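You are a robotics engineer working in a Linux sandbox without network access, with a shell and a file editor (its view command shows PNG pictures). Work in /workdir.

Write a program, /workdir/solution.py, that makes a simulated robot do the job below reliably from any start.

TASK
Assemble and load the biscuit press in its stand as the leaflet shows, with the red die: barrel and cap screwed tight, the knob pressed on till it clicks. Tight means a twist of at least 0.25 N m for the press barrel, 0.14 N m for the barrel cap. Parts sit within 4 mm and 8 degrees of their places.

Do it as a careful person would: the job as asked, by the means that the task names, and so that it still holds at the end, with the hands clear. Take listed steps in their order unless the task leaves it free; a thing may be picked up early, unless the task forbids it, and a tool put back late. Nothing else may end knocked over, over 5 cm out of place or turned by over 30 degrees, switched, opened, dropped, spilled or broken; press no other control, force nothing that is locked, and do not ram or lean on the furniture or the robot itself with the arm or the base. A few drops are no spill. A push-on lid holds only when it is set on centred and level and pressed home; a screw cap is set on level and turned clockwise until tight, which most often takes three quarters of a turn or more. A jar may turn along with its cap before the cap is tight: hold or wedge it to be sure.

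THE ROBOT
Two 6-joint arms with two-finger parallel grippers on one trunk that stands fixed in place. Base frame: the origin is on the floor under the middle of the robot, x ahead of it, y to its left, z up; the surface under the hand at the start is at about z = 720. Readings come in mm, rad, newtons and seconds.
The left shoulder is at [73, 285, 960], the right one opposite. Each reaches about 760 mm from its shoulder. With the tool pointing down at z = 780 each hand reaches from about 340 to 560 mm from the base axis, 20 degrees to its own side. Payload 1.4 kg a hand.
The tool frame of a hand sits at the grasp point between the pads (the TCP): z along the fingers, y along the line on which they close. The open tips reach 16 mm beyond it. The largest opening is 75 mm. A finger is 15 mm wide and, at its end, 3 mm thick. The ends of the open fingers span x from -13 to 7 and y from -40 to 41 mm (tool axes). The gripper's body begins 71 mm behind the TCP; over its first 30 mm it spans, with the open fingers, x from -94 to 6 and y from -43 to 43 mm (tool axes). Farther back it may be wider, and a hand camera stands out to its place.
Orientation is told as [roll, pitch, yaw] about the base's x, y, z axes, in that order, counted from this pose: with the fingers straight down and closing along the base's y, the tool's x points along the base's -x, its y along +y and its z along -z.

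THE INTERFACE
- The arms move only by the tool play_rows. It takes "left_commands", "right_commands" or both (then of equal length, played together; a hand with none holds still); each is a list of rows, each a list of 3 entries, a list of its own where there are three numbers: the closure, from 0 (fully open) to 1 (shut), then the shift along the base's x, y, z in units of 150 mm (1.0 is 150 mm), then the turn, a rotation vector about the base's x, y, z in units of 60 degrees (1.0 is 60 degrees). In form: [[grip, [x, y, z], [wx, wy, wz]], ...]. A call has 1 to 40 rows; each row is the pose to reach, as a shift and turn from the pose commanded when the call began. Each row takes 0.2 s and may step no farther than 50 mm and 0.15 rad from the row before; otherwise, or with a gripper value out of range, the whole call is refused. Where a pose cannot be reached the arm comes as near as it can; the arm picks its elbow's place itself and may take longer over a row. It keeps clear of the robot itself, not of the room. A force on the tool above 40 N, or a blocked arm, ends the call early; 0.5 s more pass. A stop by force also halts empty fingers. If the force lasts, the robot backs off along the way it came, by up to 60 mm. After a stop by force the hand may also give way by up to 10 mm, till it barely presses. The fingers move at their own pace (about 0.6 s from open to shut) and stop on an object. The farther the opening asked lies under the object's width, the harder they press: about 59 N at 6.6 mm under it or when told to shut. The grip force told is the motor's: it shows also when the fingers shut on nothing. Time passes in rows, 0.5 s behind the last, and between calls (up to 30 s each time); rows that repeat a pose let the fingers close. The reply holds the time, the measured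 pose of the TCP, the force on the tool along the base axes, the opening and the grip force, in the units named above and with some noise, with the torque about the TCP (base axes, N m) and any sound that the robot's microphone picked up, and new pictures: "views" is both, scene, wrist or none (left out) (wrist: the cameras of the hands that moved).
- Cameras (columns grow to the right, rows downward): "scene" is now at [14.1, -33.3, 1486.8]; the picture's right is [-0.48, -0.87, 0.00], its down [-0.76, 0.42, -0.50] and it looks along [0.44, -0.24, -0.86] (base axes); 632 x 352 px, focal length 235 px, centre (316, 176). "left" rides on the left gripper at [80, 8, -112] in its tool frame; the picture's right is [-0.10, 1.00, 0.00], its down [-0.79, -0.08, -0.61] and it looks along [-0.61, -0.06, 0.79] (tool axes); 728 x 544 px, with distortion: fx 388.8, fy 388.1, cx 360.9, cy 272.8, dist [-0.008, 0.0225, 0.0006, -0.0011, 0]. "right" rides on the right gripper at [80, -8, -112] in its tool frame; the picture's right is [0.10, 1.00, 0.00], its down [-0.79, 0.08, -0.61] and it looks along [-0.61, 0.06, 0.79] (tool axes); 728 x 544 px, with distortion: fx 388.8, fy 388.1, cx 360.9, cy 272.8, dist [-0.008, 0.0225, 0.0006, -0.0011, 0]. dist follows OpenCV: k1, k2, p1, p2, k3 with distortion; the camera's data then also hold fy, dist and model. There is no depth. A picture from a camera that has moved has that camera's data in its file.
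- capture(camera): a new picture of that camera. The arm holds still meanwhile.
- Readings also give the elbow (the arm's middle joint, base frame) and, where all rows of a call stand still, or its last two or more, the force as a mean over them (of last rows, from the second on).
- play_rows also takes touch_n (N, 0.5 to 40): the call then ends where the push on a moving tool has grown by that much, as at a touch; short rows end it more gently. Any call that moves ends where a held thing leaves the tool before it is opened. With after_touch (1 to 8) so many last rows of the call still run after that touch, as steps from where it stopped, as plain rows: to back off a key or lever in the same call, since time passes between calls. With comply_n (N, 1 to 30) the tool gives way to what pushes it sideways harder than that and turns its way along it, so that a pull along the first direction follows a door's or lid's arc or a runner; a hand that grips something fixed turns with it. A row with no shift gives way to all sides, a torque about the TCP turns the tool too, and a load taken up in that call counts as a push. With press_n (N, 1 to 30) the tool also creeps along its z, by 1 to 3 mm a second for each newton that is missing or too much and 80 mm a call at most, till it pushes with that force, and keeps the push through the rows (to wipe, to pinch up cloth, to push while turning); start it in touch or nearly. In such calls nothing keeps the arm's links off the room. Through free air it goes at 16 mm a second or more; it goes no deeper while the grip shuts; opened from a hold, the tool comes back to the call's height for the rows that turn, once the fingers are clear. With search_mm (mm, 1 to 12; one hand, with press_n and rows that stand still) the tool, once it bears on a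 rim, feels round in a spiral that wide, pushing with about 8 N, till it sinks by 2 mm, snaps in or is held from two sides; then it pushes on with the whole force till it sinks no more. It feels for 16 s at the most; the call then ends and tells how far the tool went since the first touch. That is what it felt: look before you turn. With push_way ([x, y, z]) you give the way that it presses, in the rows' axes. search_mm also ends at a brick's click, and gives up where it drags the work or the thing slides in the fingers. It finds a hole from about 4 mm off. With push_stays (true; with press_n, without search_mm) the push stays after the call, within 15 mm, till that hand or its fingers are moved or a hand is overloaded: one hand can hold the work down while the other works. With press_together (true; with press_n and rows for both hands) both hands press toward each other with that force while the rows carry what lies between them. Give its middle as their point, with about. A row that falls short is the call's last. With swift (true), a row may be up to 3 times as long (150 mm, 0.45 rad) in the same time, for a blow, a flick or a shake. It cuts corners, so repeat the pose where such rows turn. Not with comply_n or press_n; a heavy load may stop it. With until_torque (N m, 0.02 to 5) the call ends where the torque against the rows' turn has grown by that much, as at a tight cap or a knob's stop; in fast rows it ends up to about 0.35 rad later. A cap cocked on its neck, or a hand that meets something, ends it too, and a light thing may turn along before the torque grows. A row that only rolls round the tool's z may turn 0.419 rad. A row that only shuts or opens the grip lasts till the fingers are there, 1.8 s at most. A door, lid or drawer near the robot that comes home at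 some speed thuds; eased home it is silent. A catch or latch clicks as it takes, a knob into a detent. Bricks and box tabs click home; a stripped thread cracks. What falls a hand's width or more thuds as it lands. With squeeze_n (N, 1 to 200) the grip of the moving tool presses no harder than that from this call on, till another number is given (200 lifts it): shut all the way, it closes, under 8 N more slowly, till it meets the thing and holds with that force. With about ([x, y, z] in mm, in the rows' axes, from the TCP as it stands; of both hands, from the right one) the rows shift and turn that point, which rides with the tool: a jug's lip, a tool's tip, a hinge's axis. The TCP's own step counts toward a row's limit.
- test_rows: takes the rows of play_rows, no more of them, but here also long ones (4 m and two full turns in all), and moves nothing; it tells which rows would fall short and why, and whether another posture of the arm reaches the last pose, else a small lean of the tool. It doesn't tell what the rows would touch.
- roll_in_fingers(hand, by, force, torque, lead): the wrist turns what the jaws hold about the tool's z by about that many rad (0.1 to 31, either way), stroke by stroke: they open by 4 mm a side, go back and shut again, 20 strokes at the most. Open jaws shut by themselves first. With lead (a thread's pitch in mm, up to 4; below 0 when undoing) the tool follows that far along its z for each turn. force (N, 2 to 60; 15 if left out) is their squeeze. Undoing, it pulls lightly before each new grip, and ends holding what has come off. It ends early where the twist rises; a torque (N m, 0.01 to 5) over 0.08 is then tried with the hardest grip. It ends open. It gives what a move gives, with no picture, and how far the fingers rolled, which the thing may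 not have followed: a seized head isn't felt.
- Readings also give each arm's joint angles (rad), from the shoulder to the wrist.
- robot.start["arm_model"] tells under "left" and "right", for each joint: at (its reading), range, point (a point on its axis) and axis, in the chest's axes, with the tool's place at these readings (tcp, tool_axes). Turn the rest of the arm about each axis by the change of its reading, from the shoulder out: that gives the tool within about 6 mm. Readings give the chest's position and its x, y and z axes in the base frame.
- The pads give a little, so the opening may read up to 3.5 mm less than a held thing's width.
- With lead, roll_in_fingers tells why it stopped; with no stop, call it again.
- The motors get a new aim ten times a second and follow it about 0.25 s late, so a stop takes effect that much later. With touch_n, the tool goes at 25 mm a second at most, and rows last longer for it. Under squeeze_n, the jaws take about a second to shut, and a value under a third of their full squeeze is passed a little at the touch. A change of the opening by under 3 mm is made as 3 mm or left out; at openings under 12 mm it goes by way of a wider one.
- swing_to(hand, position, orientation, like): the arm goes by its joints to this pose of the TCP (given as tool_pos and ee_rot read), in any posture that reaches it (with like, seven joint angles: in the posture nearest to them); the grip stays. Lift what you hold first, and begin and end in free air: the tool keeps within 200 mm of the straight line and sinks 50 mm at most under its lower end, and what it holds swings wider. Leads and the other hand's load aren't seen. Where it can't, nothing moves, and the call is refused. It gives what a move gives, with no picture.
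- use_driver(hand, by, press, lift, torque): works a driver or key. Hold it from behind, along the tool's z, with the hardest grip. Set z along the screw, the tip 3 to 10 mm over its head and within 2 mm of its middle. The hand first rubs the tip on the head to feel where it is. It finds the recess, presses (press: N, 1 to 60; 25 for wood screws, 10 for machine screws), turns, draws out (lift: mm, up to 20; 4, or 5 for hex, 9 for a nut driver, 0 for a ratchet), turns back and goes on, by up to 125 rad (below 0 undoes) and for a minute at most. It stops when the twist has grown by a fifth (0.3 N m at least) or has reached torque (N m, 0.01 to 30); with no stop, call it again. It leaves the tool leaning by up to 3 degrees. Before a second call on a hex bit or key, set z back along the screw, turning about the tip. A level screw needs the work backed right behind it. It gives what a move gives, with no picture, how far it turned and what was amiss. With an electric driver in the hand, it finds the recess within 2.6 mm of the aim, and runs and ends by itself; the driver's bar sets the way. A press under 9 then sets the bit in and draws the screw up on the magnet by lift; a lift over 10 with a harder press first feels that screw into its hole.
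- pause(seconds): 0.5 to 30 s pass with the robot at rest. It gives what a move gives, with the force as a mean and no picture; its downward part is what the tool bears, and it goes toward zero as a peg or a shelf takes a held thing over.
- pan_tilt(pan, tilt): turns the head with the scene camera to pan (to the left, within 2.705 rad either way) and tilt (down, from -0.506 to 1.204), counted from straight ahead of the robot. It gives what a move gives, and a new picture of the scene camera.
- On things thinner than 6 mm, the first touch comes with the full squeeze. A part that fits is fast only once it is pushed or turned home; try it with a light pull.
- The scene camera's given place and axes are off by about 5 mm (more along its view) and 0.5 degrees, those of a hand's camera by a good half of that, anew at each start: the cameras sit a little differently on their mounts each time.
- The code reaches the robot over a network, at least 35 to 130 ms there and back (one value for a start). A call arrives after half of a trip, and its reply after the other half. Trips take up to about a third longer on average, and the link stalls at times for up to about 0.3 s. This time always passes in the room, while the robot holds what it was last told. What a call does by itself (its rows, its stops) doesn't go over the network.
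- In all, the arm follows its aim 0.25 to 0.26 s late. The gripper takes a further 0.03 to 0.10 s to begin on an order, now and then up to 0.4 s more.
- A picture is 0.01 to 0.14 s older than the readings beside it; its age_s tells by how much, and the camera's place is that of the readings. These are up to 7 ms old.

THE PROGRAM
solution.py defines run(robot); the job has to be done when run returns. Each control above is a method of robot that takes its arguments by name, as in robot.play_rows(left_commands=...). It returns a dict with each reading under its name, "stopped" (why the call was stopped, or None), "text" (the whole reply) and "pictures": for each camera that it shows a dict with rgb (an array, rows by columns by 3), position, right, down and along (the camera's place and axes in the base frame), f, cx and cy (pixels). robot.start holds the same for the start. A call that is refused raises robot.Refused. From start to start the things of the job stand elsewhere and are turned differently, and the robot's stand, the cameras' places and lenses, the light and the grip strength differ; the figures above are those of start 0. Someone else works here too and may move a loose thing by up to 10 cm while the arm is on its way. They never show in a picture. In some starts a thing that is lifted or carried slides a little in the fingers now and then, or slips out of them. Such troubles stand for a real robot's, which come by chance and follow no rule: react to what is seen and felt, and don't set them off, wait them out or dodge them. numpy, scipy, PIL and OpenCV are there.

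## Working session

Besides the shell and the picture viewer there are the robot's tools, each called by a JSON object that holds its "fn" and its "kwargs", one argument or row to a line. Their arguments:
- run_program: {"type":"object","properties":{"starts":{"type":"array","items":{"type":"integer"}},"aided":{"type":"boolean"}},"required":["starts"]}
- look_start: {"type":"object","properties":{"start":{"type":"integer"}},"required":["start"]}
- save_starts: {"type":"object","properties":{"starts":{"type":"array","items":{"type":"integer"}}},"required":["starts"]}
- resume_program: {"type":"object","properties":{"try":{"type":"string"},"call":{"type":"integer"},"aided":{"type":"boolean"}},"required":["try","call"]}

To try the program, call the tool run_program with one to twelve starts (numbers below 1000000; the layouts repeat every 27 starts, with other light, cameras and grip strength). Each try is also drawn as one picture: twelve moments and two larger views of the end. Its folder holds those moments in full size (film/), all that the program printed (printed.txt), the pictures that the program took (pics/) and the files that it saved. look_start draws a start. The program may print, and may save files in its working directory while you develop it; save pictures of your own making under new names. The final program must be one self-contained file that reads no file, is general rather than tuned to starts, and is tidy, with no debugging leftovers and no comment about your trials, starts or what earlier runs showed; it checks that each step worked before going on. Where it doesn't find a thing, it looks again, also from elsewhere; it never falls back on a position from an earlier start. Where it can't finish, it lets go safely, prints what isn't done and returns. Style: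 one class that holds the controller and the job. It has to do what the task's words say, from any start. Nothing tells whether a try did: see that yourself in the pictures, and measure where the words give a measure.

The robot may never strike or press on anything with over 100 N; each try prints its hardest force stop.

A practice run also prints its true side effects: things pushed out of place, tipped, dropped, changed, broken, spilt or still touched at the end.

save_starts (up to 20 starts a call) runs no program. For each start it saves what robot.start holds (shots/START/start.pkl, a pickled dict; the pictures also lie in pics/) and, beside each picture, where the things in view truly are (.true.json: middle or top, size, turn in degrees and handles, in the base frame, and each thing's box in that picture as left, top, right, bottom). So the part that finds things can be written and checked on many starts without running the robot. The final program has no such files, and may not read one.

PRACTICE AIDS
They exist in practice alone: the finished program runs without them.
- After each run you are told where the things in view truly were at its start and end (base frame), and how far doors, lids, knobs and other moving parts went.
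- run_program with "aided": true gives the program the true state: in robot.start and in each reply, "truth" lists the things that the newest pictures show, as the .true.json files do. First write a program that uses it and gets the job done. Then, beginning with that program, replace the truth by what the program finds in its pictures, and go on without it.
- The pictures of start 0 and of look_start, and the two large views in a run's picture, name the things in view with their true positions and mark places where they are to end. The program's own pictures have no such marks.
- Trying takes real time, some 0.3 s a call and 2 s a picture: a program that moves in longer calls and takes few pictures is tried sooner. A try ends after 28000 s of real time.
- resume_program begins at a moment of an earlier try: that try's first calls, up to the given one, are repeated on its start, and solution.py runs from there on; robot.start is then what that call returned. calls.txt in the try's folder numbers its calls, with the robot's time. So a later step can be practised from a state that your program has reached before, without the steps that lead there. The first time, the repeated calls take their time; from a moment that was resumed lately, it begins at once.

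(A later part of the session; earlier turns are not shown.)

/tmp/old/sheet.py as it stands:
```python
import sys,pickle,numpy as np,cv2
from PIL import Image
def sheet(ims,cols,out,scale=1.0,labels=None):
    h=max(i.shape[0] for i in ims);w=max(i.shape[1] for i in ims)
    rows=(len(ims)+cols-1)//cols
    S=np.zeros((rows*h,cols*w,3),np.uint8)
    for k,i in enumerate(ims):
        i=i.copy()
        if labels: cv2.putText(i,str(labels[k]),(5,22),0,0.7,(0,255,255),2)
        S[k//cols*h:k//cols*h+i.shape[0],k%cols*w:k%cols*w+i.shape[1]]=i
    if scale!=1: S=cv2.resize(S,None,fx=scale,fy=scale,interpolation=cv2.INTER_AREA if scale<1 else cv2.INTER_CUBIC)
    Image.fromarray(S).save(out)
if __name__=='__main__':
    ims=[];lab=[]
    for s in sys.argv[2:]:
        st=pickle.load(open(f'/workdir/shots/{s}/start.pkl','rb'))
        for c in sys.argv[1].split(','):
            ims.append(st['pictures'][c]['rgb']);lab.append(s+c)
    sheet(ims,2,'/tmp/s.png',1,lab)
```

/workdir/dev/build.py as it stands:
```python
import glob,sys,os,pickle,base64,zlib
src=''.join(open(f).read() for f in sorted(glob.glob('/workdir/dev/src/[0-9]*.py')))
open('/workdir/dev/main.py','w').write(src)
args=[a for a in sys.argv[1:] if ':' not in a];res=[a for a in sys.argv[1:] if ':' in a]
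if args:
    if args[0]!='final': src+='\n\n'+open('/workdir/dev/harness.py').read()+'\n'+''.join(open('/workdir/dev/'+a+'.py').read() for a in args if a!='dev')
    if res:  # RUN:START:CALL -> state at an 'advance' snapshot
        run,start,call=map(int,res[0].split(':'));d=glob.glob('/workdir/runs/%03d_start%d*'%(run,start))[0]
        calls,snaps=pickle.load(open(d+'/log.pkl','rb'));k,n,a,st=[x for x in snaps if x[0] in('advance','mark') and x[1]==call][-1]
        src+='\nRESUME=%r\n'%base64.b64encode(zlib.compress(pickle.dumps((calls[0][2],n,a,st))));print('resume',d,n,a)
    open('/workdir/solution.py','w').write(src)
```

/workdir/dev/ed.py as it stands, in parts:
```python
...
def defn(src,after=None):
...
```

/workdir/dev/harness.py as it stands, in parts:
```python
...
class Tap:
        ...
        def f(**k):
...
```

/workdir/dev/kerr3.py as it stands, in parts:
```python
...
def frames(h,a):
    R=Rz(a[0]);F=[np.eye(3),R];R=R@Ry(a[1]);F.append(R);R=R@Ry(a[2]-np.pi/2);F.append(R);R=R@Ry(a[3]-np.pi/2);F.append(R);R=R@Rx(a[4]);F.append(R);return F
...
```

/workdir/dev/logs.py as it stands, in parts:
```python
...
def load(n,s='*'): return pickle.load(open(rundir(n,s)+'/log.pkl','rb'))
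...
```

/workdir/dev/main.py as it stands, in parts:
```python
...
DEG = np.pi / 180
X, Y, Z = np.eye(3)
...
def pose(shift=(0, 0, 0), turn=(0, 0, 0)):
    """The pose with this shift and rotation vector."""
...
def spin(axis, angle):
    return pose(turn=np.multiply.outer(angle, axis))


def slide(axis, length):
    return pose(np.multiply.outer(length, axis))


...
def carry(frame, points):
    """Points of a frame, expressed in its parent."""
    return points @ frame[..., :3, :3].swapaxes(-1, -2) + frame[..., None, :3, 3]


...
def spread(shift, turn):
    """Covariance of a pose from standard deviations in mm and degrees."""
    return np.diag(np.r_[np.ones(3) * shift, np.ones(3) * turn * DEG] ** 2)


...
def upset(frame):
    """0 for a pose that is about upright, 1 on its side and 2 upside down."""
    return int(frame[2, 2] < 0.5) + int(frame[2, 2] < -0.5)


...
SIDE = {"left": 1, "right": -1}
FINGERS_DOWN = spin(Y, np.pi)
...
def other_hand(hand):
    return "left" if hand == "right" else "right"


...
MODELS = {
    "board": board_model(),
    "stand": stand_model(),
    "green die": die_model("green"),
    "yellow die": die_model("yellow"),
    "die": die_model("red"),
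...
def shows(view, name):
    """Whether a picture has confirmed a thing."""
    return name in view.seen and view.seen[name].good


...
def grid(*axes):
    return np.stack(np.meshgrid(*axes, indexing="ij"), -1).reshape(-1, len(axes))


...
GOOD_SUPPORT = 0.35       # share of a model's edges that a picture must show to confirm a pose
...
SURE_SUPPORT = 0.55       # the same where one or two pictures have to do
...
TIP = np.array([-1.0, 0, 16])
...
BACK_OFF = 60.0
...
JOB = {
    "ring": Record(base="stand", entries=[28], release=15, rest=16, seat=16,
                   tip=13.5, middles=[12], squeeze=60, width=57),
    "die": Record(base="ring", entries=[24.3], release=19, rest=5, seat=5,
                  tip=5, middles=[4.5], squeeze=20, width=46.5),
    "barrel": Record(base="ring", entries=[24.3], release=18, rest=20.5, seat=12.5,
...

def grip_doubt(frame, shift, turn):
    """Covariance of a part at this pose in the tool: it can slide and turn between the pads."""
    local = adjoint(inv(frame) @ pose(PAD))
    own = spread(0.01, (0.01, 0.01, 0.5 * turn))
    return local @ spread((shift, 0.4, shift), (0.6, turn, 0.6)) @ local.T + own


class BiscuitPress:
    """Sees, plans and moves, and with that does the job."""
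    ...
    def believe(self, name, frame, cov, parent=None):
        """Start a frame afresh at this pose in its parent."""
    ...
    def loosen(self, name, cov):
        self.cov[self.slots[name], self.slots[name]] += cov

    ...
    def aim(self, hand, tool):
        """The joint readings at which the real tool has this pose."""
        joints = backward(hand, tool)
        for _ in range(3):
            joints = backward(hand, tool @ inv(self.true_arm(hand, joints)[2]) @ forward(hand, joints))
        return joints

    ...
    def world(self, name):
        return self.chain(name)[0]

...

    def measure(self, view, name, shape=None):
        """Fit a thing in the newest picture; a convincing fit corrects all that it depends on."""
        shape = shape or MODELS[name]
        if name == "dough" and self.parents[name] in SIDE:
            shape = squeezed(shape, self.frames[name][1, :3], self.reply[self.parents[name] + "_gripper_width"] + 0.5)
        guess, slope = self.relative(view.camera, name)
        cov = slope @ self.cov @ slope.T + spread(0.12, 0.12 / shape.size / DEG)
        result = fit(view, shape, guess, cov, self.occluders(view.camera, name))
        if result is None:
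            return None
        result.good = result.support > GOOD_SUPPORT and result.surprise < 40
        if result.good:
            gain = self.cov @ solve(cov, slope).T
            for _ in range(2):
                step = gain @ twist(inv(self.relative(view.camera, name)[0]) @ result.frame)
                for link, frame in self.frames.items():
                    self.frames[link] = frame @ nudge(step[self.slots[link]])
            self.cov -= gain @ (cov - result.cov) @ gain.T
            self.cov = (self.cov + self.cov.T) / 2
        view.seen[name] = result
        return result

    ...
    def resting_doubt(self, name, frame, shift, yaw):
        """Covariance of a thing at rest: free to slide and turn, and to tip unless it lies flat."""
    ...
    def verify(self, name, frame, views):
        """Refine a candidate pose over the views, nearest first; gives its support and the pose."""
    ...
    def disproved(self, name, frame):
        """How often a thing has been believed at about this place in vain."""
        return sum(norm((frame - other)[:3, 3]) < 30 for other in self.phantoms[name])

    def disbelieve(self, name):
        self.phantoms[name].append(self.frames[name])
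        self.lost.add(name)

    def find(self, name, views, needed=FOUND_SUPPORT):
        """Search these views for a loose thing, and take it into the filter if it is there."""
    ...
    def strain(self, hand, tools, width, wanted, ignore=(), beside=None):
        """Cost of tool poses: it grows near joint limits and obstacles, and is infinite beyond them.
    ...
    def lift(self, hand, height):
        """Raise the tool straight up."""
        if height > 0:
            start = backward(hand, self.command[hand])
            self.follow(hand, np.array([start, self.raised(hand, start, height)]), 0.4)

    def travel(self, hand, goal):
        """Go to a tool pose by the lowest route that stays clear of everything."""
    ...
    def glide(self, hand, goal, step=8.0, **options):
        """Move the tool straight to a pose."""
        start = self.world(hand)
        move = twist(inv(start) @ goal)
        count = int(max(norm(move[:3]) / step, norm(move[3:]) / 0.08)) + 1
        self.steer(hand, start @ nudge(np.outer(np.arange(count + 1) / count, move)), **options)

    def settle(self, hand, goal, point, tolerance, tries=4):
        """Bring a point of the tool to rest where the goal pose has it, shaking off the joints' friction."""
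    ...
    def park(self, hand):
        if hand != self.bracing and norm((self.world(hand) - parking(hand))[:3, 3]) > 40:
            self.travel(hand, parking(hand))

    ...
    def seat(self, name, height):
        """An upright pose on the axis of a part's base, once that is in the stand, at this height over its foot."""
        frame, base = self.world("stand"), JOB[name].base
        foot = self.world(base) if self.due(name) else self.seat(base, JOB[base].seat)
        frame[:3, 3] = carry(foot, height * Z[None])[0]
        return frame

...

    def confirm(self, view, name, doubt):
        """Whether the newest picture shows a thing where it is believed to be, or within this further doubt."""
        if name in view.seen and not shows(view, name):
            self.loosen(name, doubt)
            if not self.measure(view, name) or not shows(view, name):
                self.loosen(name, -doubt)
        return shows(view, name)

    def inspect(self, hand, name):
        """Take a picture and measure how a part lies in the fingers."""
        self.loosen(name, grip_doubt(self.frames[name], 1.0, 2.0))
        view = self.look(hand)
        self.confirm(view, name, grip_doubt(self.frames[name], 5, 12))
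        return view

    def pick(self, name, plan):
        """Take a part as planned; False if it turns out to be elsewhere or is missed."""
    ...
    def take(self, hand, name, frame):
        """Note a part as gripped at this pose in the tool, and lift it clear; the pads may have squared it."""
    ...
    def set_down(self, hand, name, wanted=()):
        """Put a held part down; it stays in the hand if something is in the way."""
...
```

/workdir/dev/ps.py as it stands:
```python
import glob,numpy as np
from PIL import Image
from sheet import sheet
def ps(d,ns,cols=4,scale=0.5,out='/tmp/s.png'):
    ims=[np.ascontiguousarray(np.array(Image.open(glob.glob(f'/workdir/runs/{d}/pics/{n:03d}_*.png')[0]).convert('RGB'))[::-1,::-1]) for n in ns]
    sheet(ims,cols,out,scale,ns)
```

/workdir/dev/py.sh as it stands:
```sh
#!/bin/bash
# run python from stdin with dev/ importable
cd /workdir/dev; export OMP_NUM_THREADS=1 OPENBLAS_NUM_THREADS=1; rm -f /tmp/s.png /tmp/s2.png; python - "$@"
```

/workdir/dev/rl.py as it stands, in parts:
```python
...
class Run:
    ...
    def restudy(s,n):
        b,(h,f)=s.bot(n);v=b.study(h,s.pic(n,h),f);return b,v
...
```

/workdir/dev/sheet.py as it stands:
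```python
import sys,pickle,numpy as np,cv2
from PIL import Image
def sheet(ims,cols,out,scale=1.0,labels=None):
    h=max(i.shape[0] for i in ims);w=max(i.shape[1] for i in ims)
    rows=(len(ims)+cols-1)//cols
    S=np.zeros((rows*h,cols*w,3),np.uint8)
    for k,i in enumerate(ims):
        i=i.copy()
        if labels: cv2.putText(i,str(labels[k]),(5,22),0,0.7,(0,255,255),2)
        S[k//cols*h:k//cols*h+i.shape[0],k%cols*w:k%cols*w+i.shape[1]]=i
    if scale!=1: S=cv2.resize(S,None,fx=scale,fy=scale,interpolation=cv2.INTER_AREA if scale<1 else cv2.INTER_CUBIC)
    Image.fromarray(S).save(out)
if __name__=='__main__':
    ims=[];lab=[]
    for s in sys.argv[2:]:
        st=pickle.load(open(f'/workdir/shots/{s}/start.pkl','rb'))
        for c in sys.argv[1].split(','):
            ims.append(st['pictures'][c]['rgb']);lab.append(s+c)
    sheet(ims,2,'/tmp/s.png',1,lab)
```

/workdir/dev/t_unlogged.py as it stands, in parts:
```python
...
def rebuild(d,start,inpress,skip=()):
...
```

View /tmp/s.png

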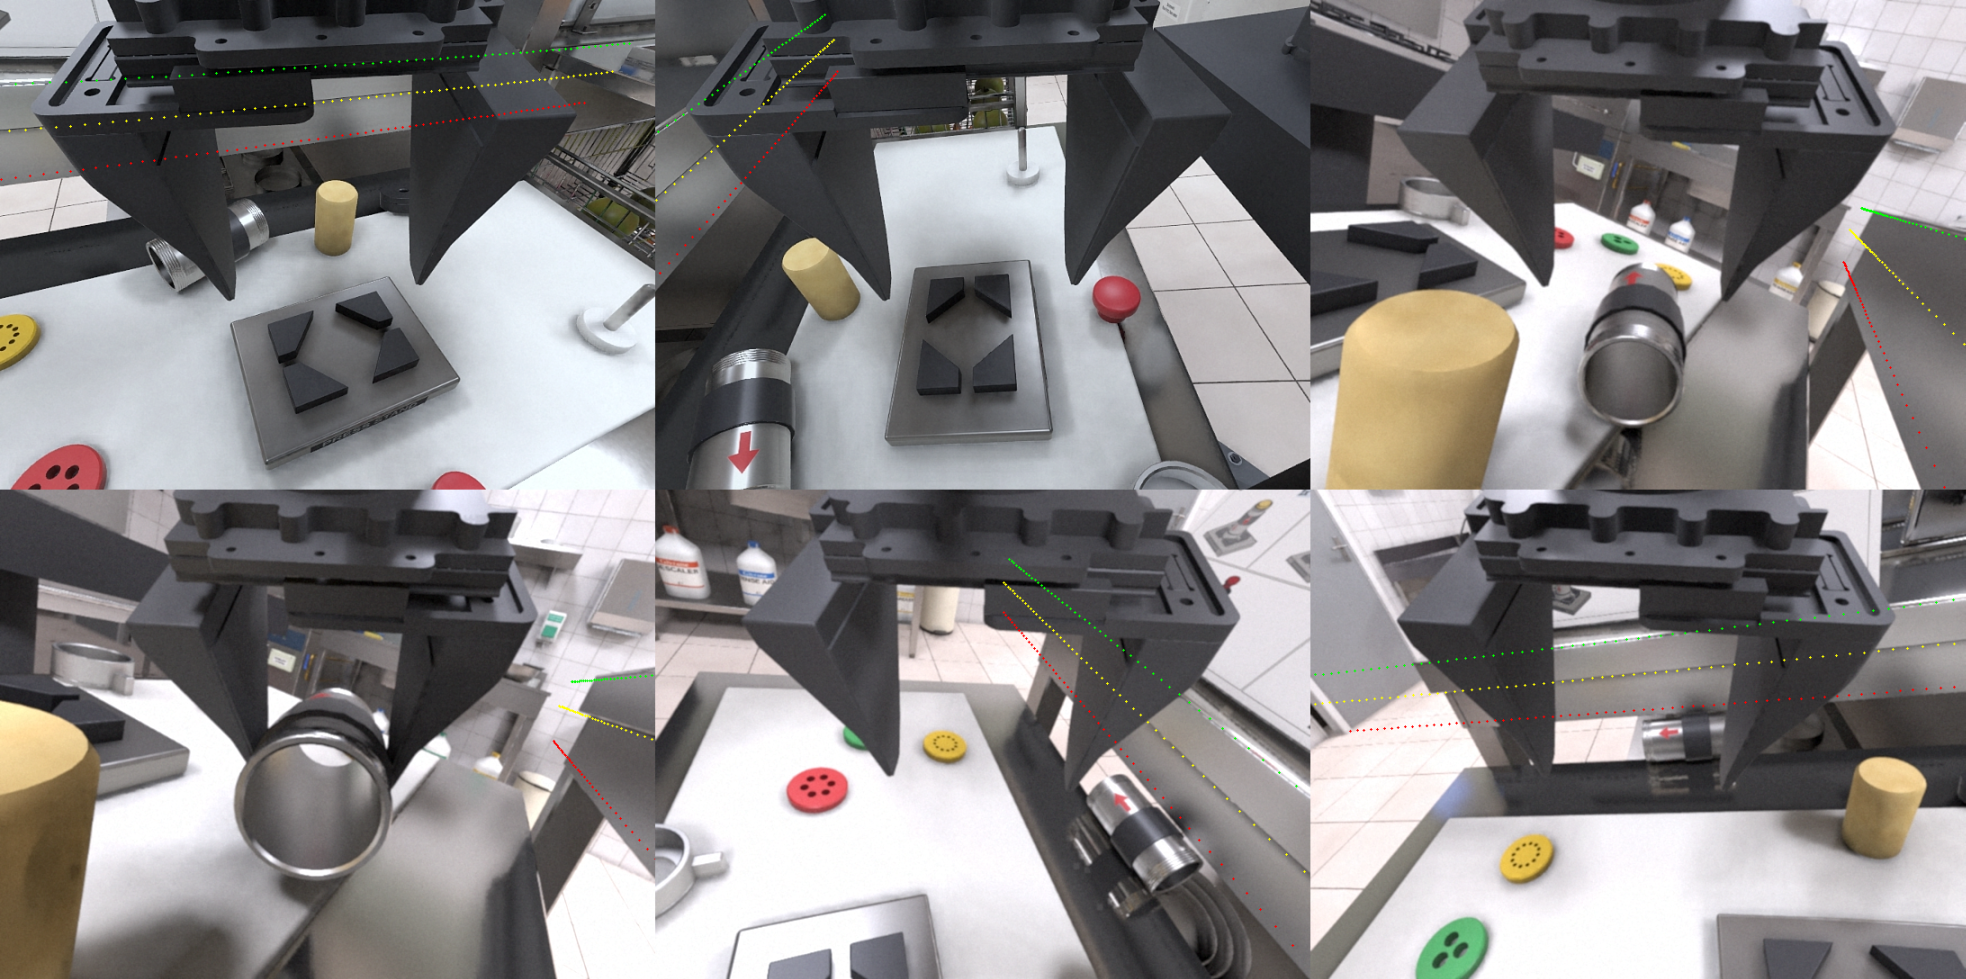

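```bash
cd /workdir
cd dev; time ./py.sh <<'E'
from t_unlogged import *
b,look,P=rebuild('057_start178',178,['ring','die','barrel','dough','plunger'],['green die','yellow die','knob'])
look(355,w=34)
keep=copy.deepcopy((b.frames,b.parents,b.cov));true=b.frames['cap'];c=carry(true,MODELS['cap'].centre[None])[0]
def ang(fr): return fr[:3,3],round(np.degrees(np.arctan2(fr[0,2],-fr[2,2]))),round(np.degrees(np.arcsin(fr[1,2])))
def rep(v): r=v.seen['cap'];return round(float(r.support),2),round(r.surprise),bool(r.good)
b.lift=lambda *a:None;b.inspect=lambda *a:None
for lab,fr in (('flat',pose(c*(1,1,0))),('flat-4',pose(c*(1,1,0)-4*Y)),('flat-8',pose(c*(1,1,0)-8*Y))):
    b.frames,b.parents,b.cov=copy.deepcopy(keep)
    b.believe('cap',fr,b.resting_doubt('cap',fr,5,5),'board')
    print(lab,[rep(look(n)) for n in (357,359,361)]);fr=inv(b.world('right'))@b.world('cap');print('  ',ang(fr))
    b.take('right','cap',fr)
    for n in (367,369,373):
        b.loosen('cap',grip_doubt(b.frames['cap'],1,2))
        v=look(n,w=57);a=rep(v);b.confirm(v,'cap',grip_doubt(b.frames['cap'],5,12));print('  ',n,a,rep(v),ang(b.frames['cap']))
E
```

```text
flat [(0.77, 5, True), (0.72, 3, True), (0.76, 1, True)]
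   (array([ 7.7,  1.7, 19.1]), -39, -10)
   367 (0.84, 1, True) (0.84, 1, True) (array([ 7.3,  1.4, 18.2]), -39, -9)
   369 (0.74, 2, True) (0.74, 2, True) (array([ 6.9,  1.8, 18.7]), -39, -10)
   373 (0.6, 0, True) (0.6, 0, True) (array([ 6.9,  1.7, 18.7]), -39, -10)
flat-4 [(0.76, 6, True), (0.72, 3, True), (0.76, 1, True)]
   (array([ 7.7,  1.7, 19. ]), -39, -10)
   367 (0.84, 1, True) (0.84, 1, True) (array([ 7.3,  1.5, 18.2]), -39, -9)
   369 (0.74, 2, True) (0.74, 2, True) (array([ 6.9,  1.8, 18.6]), -39, -10)
   373 (0.6, 0, True) (0.6, 0, True) (array([ 6.9,  1.7, 18.7]), -39, -10)
flat-8 [(0.77, 8, True), (0.72, 3, True), (0.76, 1, True)]
   (array([ 7.7,  1.7, 19. ]), -39, -10)
   367 (0.84, 1, True) (0.84, 1, True) (array([ 7.3,  1.5, 18.2]), -39, -9)
   369 (0.74, 2, True) (0.74, 2, True) (array([ 6.9,  1.8, 18.6]), -39, -10)
   373 (0.6, 0, True) (0.6, 0, True) (array([ 6.9,  1.7, 18.7]), -39, -10)
real	0m22.191s
user	0m21.643s
sys	0m0.285s
```

```bash
cd /workdir/dev; time ./py.sh <<'E'
from t_unlogged import *
b,look,P=rebuild('057_start178',178,[],['green die','yellow die'])
def ang(fr): return fr[:3,3],round(np.degrees(np.arctan2(fr[0,2],-fr[2,2]))),round(np.degrees(np.arcsin(fr[1,2])))
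def rep(v): r=v.seen.get('cap');return r and (round(float(r.support),2),round(r.surprise),bool(r.good),r.count)
for k in ('ring','die','barrel','dough','plunger'): b.lost.add(k)
print(b.world('cap')[:3,3],b.world('cap')[:3,2]*100)
for n in [n for n in P if 24<n<355]:
    v=look(n)
    if rep(v): print(n,rep(v),b.world('cap')[:3,3],b.world('cap')[:3,2]*100)
for name in ('ring','die','barrel','dough','plunger'): b.believe(name,inv(b.world('stand'))@b.seat(name,JOB[name].seat),spread(1,1),'stand')
look(355,w=34)
for n in (357,359,361): v=look(n);print(n,rep(v),ang(inv(b.world('right'))@b.world('cap')),b.joints['right']/DEG)
b.lost.add('cap')
for n,h in ((367,0),(369,150),(373,127),(384,104),(391,104)): v=look(n,w=57);print(n,ang(inv(b.world('right'))@(b.seat('cap',h) if h else slide(Z,30)@b.world('cap'))),b.joints['right']/DEG)
E
```

```text
[ 603.6 -307.9  728.3] [25.3 -1.9 96.7]
26 (0.58, 0, True, 214) [ 604.7 -308.5  727.6] [23.8 -2.7 97.1]
29 (0.59, 1, True, 214) [ 604.1 -308.1  728.3] [23.6 -3.2 97.1]
31 (0.68, 0, True, 22) [ 604.3 -308.   728.2] [23.5 -3.3 97.1]
35 (0.81, 2, True, 122) [ 603.6 -308.2  729. ] [23.3 -3.9 97.2]
38 (0.0, 0, False, 28) [ 603.5 -308.4  729.1] [23.3 -3.9 97.2]
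48 (0.0, 0, False, 38) [ 603.6 -308.6  729.1] [23.3 -3.9 97.2]
82 (0.59, 1, True, 62) [ 603.4 -307.8  729.3] [23.5 -3.9 97.1]
85 (0.62, 1, True, 56) [ 603.6 -307.5  729.4] [23.6 -3.8 97.1]
94 (0.58, 0, True, 53) [ 603.6 -307.5  729.3] [23.8 -3.6 97.1]
104 (0.68, 0, True, 46) [ 603.5 -307.6  729.3] [23.8 -3.5 97.1]
118 (0.57, 1, True, 102) [ 603.6 -307.6  729.3] [23.9 -3.5 97. ]
134 (0.48, 0, True, 69) [ 603.  -307.9  729.2] [24.  -3.5 97. ]
136 (0.61, 0, True, 60) [ 603.  -307.9  729.2] [24.  -3.5 97. ]
144 (0.6, 0, True, 58) [ 603.1 -307.9  729.2] [24.1 -3.4 97. ]
156 (0.6, 2, True, 112) [ 603.2 -307.9  729.2] [24.2 -3.3 97. ]
172 (0.56, 1, True, 136) [ 603.4 -307.6  729.2] [24.4 -3.1 96.9]
175 (0.49, 0, True, 115) [ 603.4 -307.7  729.2] [24.4 -3.1 96.9]
183 (0.6, 1, True, 72) [ 603.4 -307.7  729.1] [24.5 -3.  96.9]
274 (0.6, 0, True, 48) [ 603.3 -307.6  729.1] [24.5 -2.9 96.9]
296 (1.0, 1, True, 23) [ 603.4 -307.6  729.1] [24.7 -2.9 96.9]
299 (0.57, 1, True, 28) [ 603.1 -307.8  729.1] [24.6 -2.9 96.9]
327 (0.65, 1, True, 146) [ 602.8 -307.9  729.1] [24.8 -2.9 96.8]
329 (0.43, 0, True, 52) [ 602.8 -307.9  729.1] [24.8 -2.8 96.8]
338 (0.41, 1, True, 45) [ 602.7 -307.9  729.2] [24.8 -2.8 96.8]
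357 (0.62, 13, True, 211) (array([ 9.1,  3.5, 86.5]), -38, -11) [-5.2 51.9 69.7 40.3 16.9 39.2]
359 (0.62, 9, True, 211) (array([ 6.2,  3.3, 42.1]), -38, -11) [-4.2 59.4 65.4 37.  17.3 38.2]
361 (0.66, 7, True, 210) (array([ 7.3,  2.1, 19.3]), -38, -11) [-3.2 63.4 62.2 35.9 16.8 37.3]
367 (array([-0.6, -0.2, 13.5]), -38, -10) [-3.3 61.  61.7 39.8 17.  37.5]
369 (array([ 4. , -0.8, 18.2]), -38, -3) [17.3 34.2 77.8 33.4 -2.6  0.6]
373 (array([10.9, -1.7, 29. ]), -58, -6) [ 18.8  23.  111.6  -9.4  -5.9   3.1]
384 (array([17.3, -0.1, 28.8]), -59, -7) [ 19.1  25.7 114.  -16.1  -6.8   3.7]
391 (array([10.5,  1.1, 32.3]), -59, -7) [ 19.   25.1 115.3 -16.3  -6.6   3.9]
real	1m4.722s
user	1m1.685s
sys	0m0.622s
```

```bash
cd /workdir/dev; ls src; cat ed.py; ./py.sh <<'E'
from ed import *
import glob
def e(old,new):
    fs=[f for f in glob.glob('/workdir/dev/src/[1-9]_*.py') if old in open(f).read()]
    assert len(fs)==1 and open(fs[0]).read().count(old)==1,(old,fs)
    s=open(fs[0]).read();open(fs[0],'w').write(s.replace(old,new))
e('def measure(self, view, name, shape=None):','def measure(self, view, name, shape=None, needed=GOOD_SUPPORT):')
e('result.good = result.support > GOOD_SUPPORT and','result.good = result.support > needed and')
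e('''    def confirm(self, view, name, doubt):
        """Whether the newest picture shows a thing where it is believed to be, or within this further doubt."""
        if name in view.seen and not shows(view, name):
            self.loosen(name, doubt)
            if not self.measure(view, name) or not shows(view, name):
                self.loosen(name, -doubt)
''','''    def confirm(self, view, name, doubt, wanted=GOOD_SUPPORT):
        """Whether the newest picture shows a thing where it is believed to be, or within this further doubt.

        A fit with less than the wanted support gives way to a clearly better one.
        """
        first = view.seen.get(name)
        if first and not (first.good and first.support > wanted):
            self.loosen(name, doubt)
            second = self.measure(view, name, needed=first.support + 0.15 if first.good else GOOD_SUPPORT)
            if not (second and second.good):
                self.loosen(name, -doubt)
                view.seen[name] = first
''')
e('self.confirm(view, name, grip_doubt(self.frames[name], 5, 12))','self.confirm(view, name, grip_doubt(self.frames[name], 5, 12, 4), SURE_SUPPORT)')
e('''def grip_doubt(frame, shift, turn):
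    """Covariance of a part at this pose in the tool: it can slide and turn between the pads."""''','''def grip_doubt(frame, shift, turn, cant=0.6):
    """Covariance of a part at this pose in the tool: it can slide, turn and cant between the pads."""''')
e('(0.6, turn, 0.6)','(cant, turn, cant)')
E
cat >> ed.py <<'E'
def e(old,new):
    import glob
    fs=[f for f in glob.glob('/workdir/dev/src/[1-9]_*.py') if old in open(f).read()]
    assert len(fs)==1 and open(fs[0]).read().count(old)==1,(old,fs)
    s=open(fs[0]).read();open(fs[0],'w').write(s.replace(old,new))
E
python build.py
cat > t_refit.py <<'E'
from rl import *
def ang(fr): return fr[:3,3],round(np.degrees(np.arctan2(fr[0,2],-fr[2,2]))),round(np.degrees(np.arcsin(fr[1,2])))
for d in sys.argv[1:]:
    r=Run('/workdir/runs/'+d);sup={}
    for k,n,a,st in r.snaps:
        if k!='study': continue
        name=next((x for x in JOB if st['parents'].get(x)==a[0] and x not in st['lost']),None)
        if not name: continue
        b,v=r.restudy(n);f=v.seen.get(name)
        if not f: continue
        sup.setdefault(name,[]).append(int(100*f.support))
        if f.support<0.55 or not f.good:
            f0=b.frames[name].copy();t=time.time();b.confirm(v,name,grip_doubt(f0,5,12,4),SURE_SUPPORT)
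            if v.seen[name] is not f: print(d,n,name,round(f.support,2),'->',round(v.seen[name].support,2),ang(f0),ang(b.frames[name]),round(time.time()-t),flush=True)
    print(d,sup,flush=True)
E
export OMP_NUM_THREADS=1 OPENBLAS_NUM_THREADS=1
(timeout 400 python t_refit.py 053_start124 053_start139 053_start27 053_start43 053_start66 053_start67 053_start70 053_start76 056_start127 056_start151 > /tmp/refit.txt 2>&1 &)
time ./py.sh <<'E'
from t_unlogged import *
b,look,P=rebuild('057_start178',178,['ring','die','barrel','dough','plunger'],['green die','yellow die','knob'])
look(355,w=34)
def ang(fr): return fr[:3,3],round(np.degrees(np.arctan2(fr[0,2],-fr[2,2]))),round(np.degrees(np.arcsin(fr[1,2])))
def rep(v): r=v.seen['cap'];return round(float(r.support),2),round(r.surprise),bool(r.good)
b.lift=lambda *a:None;b.inspect=lambda *a:None
for n in (357,359,361): look(n)
keep=copy.deepcopy((b.frames,b.parents,b.cov));fr=inv(b.world('right'))@b.world('cap')
axis=fr[:3,2]*(1,0,1);c=carry(fr,MODELS['cap'].centre[None])[0];wrong=pose(c)@pose(turn=np.cross(fr[:3,2],axis))@pose(-c)@fr;print(ang(wrong))
onboard=inv(b.world('board'))@b.world('right')@wrong
b.take('right','cap',wrong)
for n in (367,369,373):
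    b.loosen('cap',grip_doubt(b.frames['cap'],1,2))
    v=look(n,w=57);a=rep(v),ang(b.frames['cap']);b.confirm(v,'cap',grip_doubt(b.frames['cap'],5,12,4),SURE_SUPPORT);print('  ',n,a,rep(v),ang(b.frames['cap']))
for fix in (0,1):
    b.frames,b.parents,b.cov=copy.deepcopy(keep);b.believe('cap',onboard,spread(0.7,1),'board')
    for n in (357,359,361):
        v=look(n);a=rep(v)
        if fix: b.confirm(v,'cap',spread(2,5),SURE_SUPPORT)
        print(n,a,rep(v),ang(inv(b.world('right'))@b.world('cap')))
E
cat /tmp/refit.txt
```

```text
1_geometry.py
2_models.py
3_vision.py
4_filter.py
5_finding.py
6_motion.py
7_planning.py
8_job.py
9_run.py
"ed(file, old, new) and defn(file, source of a def replacing the one of the same name)"
import re,glob
def path(n): return glob.glob('/workdir/dev/src/%s*.py'%n)[0]
def ed(n,old,new,count=1):
    p=path(n);s=open(p).read();assert s.count(old)>=1,('missing',old);assert count!=1 or s.count(old)==1,('many',old);open(p,'w').write(s.replace(old,new))
def span(s,name,ind):
    m=re.search(r'^%sdef %s\('%(ind,name),s,re.M)
    if not m: return None
    e=re.search(r'\n\n+(?= {0,%d}\S)|\n*\Z'%len(ind),s[m.start():]);return m.start(),m.start()+e.start()
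def defn(src,after=None):
    src=src.strip('\n');ind,name=re.match(r'( *)def (\w+)',src).groups()
    for p in sorted(glob.glob('/workdir/dev/src/*.py')):
        s=open(p).read();sp=span(s,name,ind)
        if sp: open(p,'w').write(s[:sp[0]]+src+s[sp[1]:]);return
    for p in sorted(glob.glob('/workdir/dev/src/*.py')):
        s=open(p).read();sp=after and span(s,after,ind)
        if sp: open(p,'w').write(s[:sp[1]]+('\n\n' if ind else '\n\n\n')+src+s[sp[1]:]);return
    raise KeyError(name)
def rm(name,ind='    '):
    for p in sorted(glob.glob('/workdir/dev/src/*.py')):
        s=open(p).read();sp=span(s,name,ind)
        if sp: open(p,'w').write(s[:sp[0]].rstrip('\n')+s[sp[1]:]);return
    raise KeyError(name)
(array([ 7.8,  0. , 19.2]), -39, 0)
   367 ((0.27, 5, False), (array([ 7.8,  0. , 19.2]), -39, 0)) (0.84, 6, True) (array([ 7.4,  1.5, 18.1]), -40, -9)
   369 ((0.74, 2, True), (array([ 6.9,  1.8, 18.6]), -39, -10)) (0.74, 2, True) (array([ 6.9,  1.8, 18.6]), -39, -10)
   373 ((0.6, 0, True), (array([ 6.9,  1.7, 18.6]), -39, -10)) (0.6, 0, True) (array([ 6.9,  1.7, 18.6]), -39, -10)
357 (0.42, 10, True) (0.42, 10, True) (array([11.1,  1.8, 88. ]), -40, -2)
359 (0.34, 2, False) (0.34, 2, False) (array([ 8. ,  2. , 43.2]), -40, -1)
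361 (0.28, 1, False) (0.28, 1, False) (array([ 8.8,  1.2, 20.7]), -40, -1)
357 (0.3, 1, False) (0.77, 5, True) (array([ 9.6,  2.7, 86.2]), -39, -11)
359 (0.74, 2, True) (0.74, 2, True) (array([ 6.7,  2.7, 41.7]), -39, -10)
361 (0.75, 1, True) (0.75, 1, True) (array([ 7.7,  1.7, 19.1]), -39, -10)
053_start124 {'barrel': [83, 88, 82, 84, 86, 86], 'ring': [75, 69, 65, 68, 67, 65, 66, 64, 63, 64, 66, 67, 68, 66], 'die': [93, 86, 91], 'dough': [91, 84, 86], 'plunger': [70, 69, 73], 'cap': [85, 71, 59, 63], 'knob': [64, 65, 66]}
053_start139 {'barrel': [86, 72, 81, 73, 81], 'ring': [82, 80, 83], 'die': [95, 87, 88], 'dough': [84, 90, 83], 'plunger': [84, 79, 78], 'cap': [83, 75, 74], 'knob': [78, 79, 79]}
053_start27 {'ring': [84, 79, 74, 73], 'die': [97, 76, 70], 'barrel': [77, 76, 94, 91, 91, 92], 'dough': [93, 86, 85], 'plunger': [83, 82, 78], 'cap': [93, 95, 90], 'knob': [91, 78, 77]}
real	0m23.462s
user	0m21.891s
sys	0m0.340s
```

```bash
cd /workdir/dev; ./py.sh <<'E'
from ed import *
e('''            if not shows(view, name):
                self.tried.append(planned)''','''            if not (shows(view, name) and self.confirm(view, name, spread(2, 5), SURE_SUPPORT)):
                self.tried.append(planned)''')
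e('''DROPPED = (''','''ROLLING = {"barrel": 26.8, "dough": 20.0}   # the radii on which they roll
DROPPED = (''')
e('''        spots = grid(np.arange(-430, 420, 5.0), np.arange(-195, 240, 5.0), [0])
''','''        farthest = 260 if name in ROLLING and rest % 180 else 240
        spots = grid(np.arange(-430, 420, 5.0), np.arange(-195, farthest, 5.0), [0])
''')
defn('''
    def plan_roll(self, name):
        """The hand, the way and the pose behind a lying part from which shut fingertips roll it toward the board."""
        frame, radius = self.world(name), ROLLING[name]
        centre, way = carry(frame, JOB[name].middles[0] * Z[None])[0], np.cross(frame[:3, 2], Z)
        way *= np.sign(way @ (self.world("board")[:3, 3] - centre))
        asides, swings, tilts, rolls = grid((-10, 0, 10), (-10, 0, 10), (55, 60, 65, 70), (-90, 90)).T
        tips = centre + radius * (0.7 * Z - 0.8 * way) + np.outer(asides, frame[:3, 2])
        tools = (pose(tips) @ spin(Z, np.arctan2(-way[1], -way[0]) + swings * DEG) @ spin(Y, -tilts * DEG)
                 @ spin(Z, rolls * DEG) @ FINGERS_DOWN @ pose(-TIP))
        # Where the part has room, so have the fingertips: only the way on from there is checked.
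        costs = {hand: sum(self.strain(hand, slide(way, radius * on) @ tools, 0, 16, [name]) for on in (1.3, 2.5, 3.7))
                 + (abs(asides) + abs(swings) + tilts) / 50 for hand in SIDE}
        hand = min(SIDE, key=lambda hand: costs[hand].min())
        if not np.isfinite(costs[hand].min()):
            raise RuntimeError(f"the {name} has rolled out of reach")
        return hand, way, tools[costs[hand].argmin()]
''',after='plan_push')
defn('''
    def roll_nearer(self, name):
        """Draw the fingertips lightly over a lying part, so that it rolls toward the board."""
        hand, way, tool = self.plan_roll(name)
        behind, radius = tool[:3, 3] - self.world(name)[:3, 3], ROLLING[name]
        self.park(other_hand(hand))
        self.opening[hand] = 0
        self.travel(hand, pose(radius * (Z + 2 * way)) @ tool)
        if shows(self.look(hand), name):
            tool[:3, 3] = self.world(name)[:3, 3] + behind
            self.glide(hand, slide(Z, 0.4 * radius) @ pose(0.3 * radius * way) @ tool, 8, touch_n=15)
            self.settle(hand, slide(Z, 0.4 * radius) @ pose(0.3 * radius * way) @ tool, TIP, 1.5, 2)
            self.glide(hand, tool, 3)
            self.glide(hand, slide(way, 3.7 * radius) @ tool, 3)
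            self.lift(hand, BACK_OFF)
        self.lost.add(name)
''',after='set_down')
defn('''
    def fetch(self, name):
        """Take a part, and put it down again if the plan says so; one that seems out of reach is sought anew."""
        plan = self.plan(name)
        if np.isfinite(plan.cost):
            if self.pick(name, plan) and plan.spots:
                self.set_down(plan.hand, name, plan.spots)
        elif not self.disproved(name, self.frames[name]):
            self.disbelieve(name)
        elif name in ROLLING and upset(self.world(name)) == 1:
            self.roll_nearer(name)
        else:
            raise RuntimeError(f"the {name} is out of reach")
''')
E
python build.py; cat /tmp/refit.txt | tail -n +4; time ./py.sh <<'E'
from t_unlogged import *
b,look,P=rebuild('057_start141',141,['ring','die','barrel'],['green die','yellow die','cap'])
print([n for n in P if n>320])
b.lost.add('dough')
def f(ns):
    vs=[look(n) for n in ns];b.lost.add('dough');ok=b.find('dough',vs,0.3)
    print(ns,ok,ok and (carry(b.frames['dough'],MODELS['dough'].centre[None]),b.frames['dough'][:3,2],b.verify('dough',b.frames['dough'],vs)[0]))
    T=inv(pose((512,51,730),-92*DEG*Z))@pose((742,-285,740),X*np.pi/2)@pose(-MODELS['dough'].centre);s,fr=b.verify('dough',T,vs);print('   true',s,carry(fr,MODELS['dough'].centre[None]));return fr
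ns=[n for n in P if n>335]
for g in ([n for n in ns if n<351],[374,376,378],[396,398],[n for n in ns if 395<n<413]): fr=f(g)
b.believe('dough',fr,spread(1,1),'board')
pickle.dump({k:v for k,v in b.__dict__.items() if k not in('robot',)},open('/tmp/b141.pkl','wb'))
from ps import ps
ps('057_start141',ns[:9]+[396,398,412],4,0.6)
E
```

```text
053_start43 {'barrel': [87, 86, 78, 81, 85, 87], 'ring': [71, 71, 67, 71, 73], 'die': [98, 93, 91], 'dough': [90, 86, 92], 'plunger': [70, 74, 71], 'cap': [56, 64, 64], 'knob': [67, 77, 71]}
053_start66 {'barrel': [76, 55, 78, 75, 77], 'ring': [77, 72, 70, 71], 'die': [97, 88, 93], 'dough': [85, 78, 73], 'plunger': [81, 81, 84], 'cap': [69, 76, 85], 'knob': [84, 74, 72]}
053_start67 {'ring': [77, 83, 78], 'die': [100, 95, 95], 'barrel': [86, 82, 80], 'dough': [94, 90, 89], 'plunger': [62, 83, 83], 'cap': [88, 89, 86], 'knob': [91, 83, 75]}
053_start70 447 plunger 0.49 -> 0.74 (array([25.2, -0.1, 59. ]), -29, 0) (array([30. ,  0.4, 67.2]), -25, -1) 0
053_start70 {'barrel': [86, 92, 69, 78, 79, 82, 88, 83], 'ring': [77, 72, 73, 69], 'die': [97, 90, 92], 'dough': [84, 78, 77], 'plunger': [48, 74, 78], 'cap': [68, 79, 74, 74, 72, 72, 75, 76, 74], 'knob': [65, 78, 74]}
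053_start76 {'ring': [74, 66, 67, 69], 'die': [95, 87, 90], 'barrel': [77, 79, 77, 79, 78], 'dough': [91, 87, 76], 'plunger': [76, 73, 72], 'cap': [73, 69, 74], 'knob': [73, 66, 76, 72, 79]}
056_start127 {'barrel': [67, 61, 83, 80, 82], 'ring': [75, 81, 72], 'die': [95, 94, 96], 'dough': [90, 93, 89], 'plunger': [71, 75, 73], 'cap': [82, 86, 85], 'knob': [64, 64, 69, 66, 67]}
056_start151 {'barrel': [86, 83, 77, 82, 81, 81], 'ring': [81, 71, 74, 72], 'die': [42, 94, 97], 'dough': [94, 92, 90], 'plunger': [70, 73, 71], 'cap': [86, 51, 46, 52, 47, 47, 44], 'knob': [75, 69, 70]}
[323, 325, 328, 330, 332, 339, 346, 349, 352, 354, 356, 359, 361, 363, 367, 369, 371, 374, 376, 378, 381, 384, 386, 389, 391, 393, 396, 398, 401, 403, 405, 408, 410, 412, 416, 418, 420, 423, 425, 427, 430, 432, 434, 438, 440, 442, 444, 446, 450, 452, 454, 457, 459, 461, 464, 466, 468, 471, 473, 476, 479, 481, 483, 486, 488, 490]
[339, 346, 349] False False
   true 0.27093673246011446 [[327.2 241.9  10.2]]
[374, 376, 378] True (array([[325.5, 242.3,  10. ]]), array([ 1. ,  0.1, -0. ]), np.float64(0.413664638304515))
   true 0.3950848724269766 [[326.3 241.9  10.1]]
[396, 398] True (array([[327.7, 241.8,  10.2]]), array([-1., -0.,  0.]), np.float64(0.5196508352333313))
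   true 0.5302369557158593 [[327.  241.7  10.2]]
[396, 398, 401, 403, 405, 408, 410, 412] True (array([[327.8, 241.5,  10.3]]), array([-1., -0.,  0.]), np.float64(0.3566477479657881))
   true 0.49544021033483987 [[326.7 241.6  10.3]]
real	0m44.823s
user	0m42.882s
sys	0m0.659s
```

View /tmp/s.png

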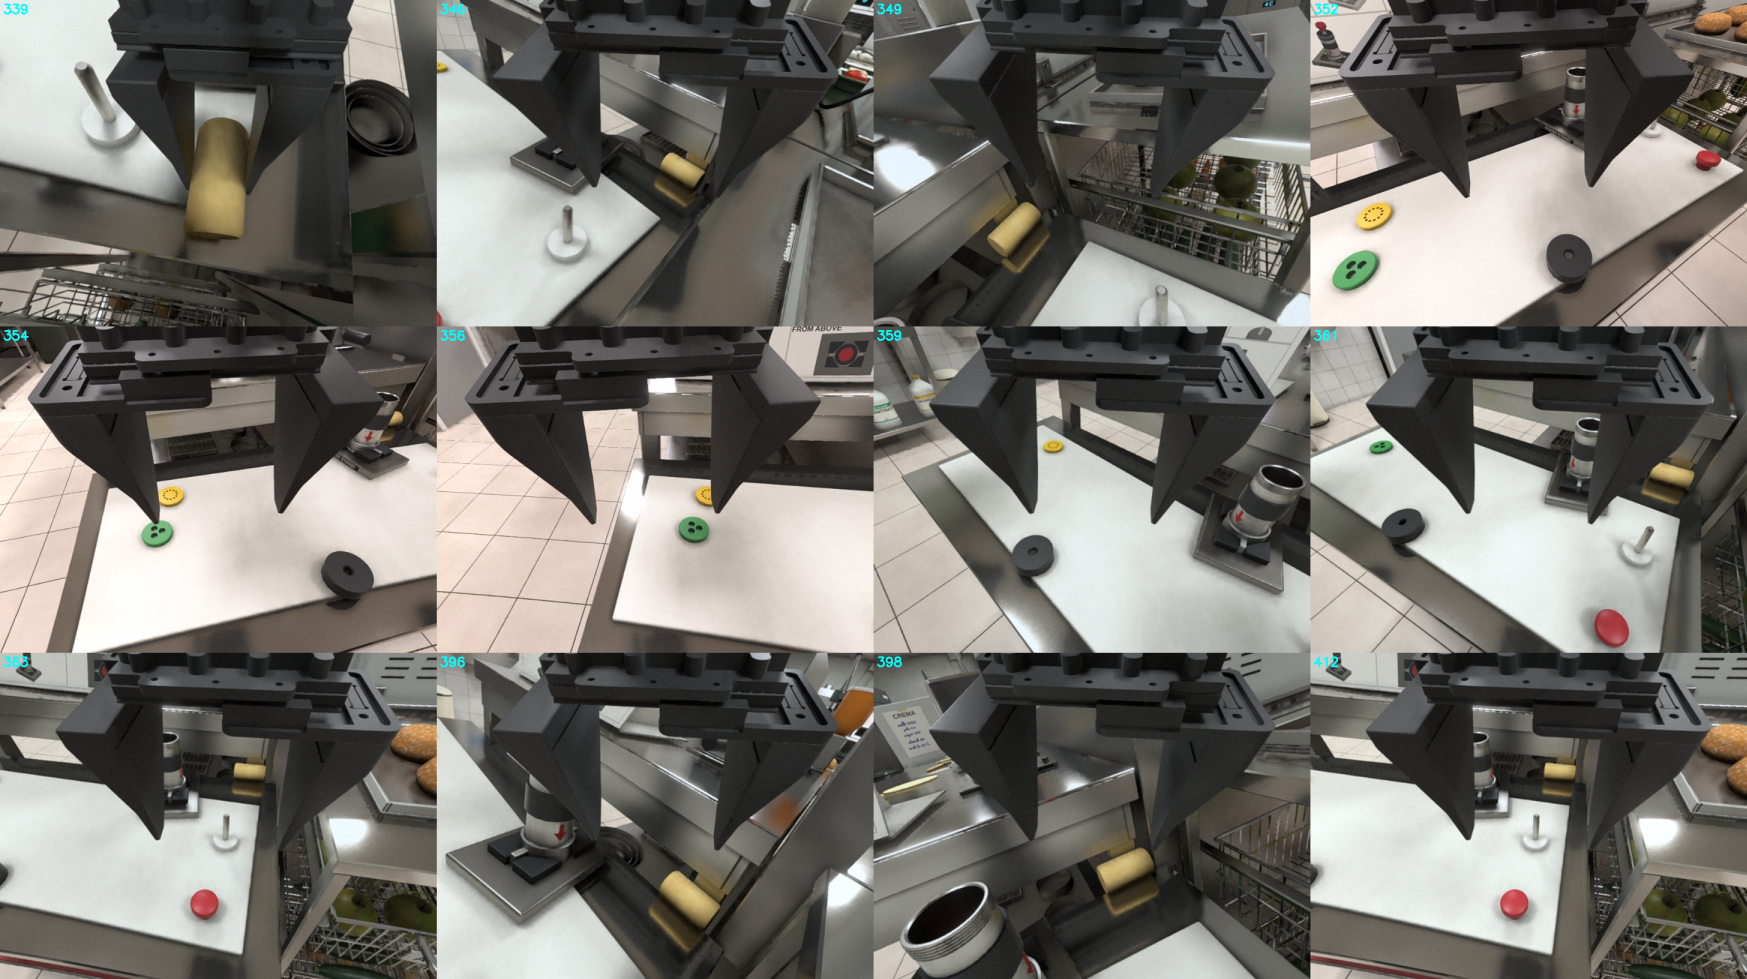

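```bash
cd /workdir/dev; cat > t_roll.py <<'E'
from rl import *
s,name=sys.argv[1:3]
b=BiscuitPress.__new__(BiscuitPress);b.__dict__.update(pickle.load(open(f'/tmp/b{s}.pkl','rb')))
b.slack=4
try:
    h,way,t=b.plan_roll(name);T=inv(b.world('board'))@t;print(s,h,way,T[:3,3],T[:3,:3]*100,b.aim(h,t)/DEG)
except RuntimeError as e: print(s,e)
f=b.frames[name]
for d in (25,40,55,70 if name=='barrel' else 84):
    b.frames[name]=slide(Y,-d)@f;p=b.plan(name);print(s,d,p.cost,b.slack,np.isfinite(p.cost) and (p.hand,(inv(b.world('board'))@p.frame@p.grasp)[:3,2]*100),flush=True)
E
export OMP_NUM_THREADS=1 OPENBLAS_NUM_THREADS=1; python t_roll.py 141 dough > /tmp/a.txt & python t_roll.py 147 barrel; wait; cat /tmp/a.txt
```

```text
147 right [-1.  -0.1  0. ] [-85.3 247.7  44.8] [[ 99.9   2.8  -4. ]
 [  4.9 -57.3  81.8]
 [  0.  -81.9 -57.4]] [ 34.1  74.7  54.2   1.9 -24.3  71.5]
147 25 inf 4.0 False
147 40 11.58421090416312 4.0 ('right', array([ -1.7,  51.1, -85.9]))
147 55 8.192264789176411 0.0 ('right', array([-62. ,  17.5, -76.5]))
147 70 12.658392382653494 0.0 ('left', array([ 70.5,   3.4, -70.9]))
141 the dough has rolled out of reach
141 25 inf 4.0 False
141 40 inf 4.0 False
141 55 inf 4.0 False
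141 84 inf 4.0 False
```

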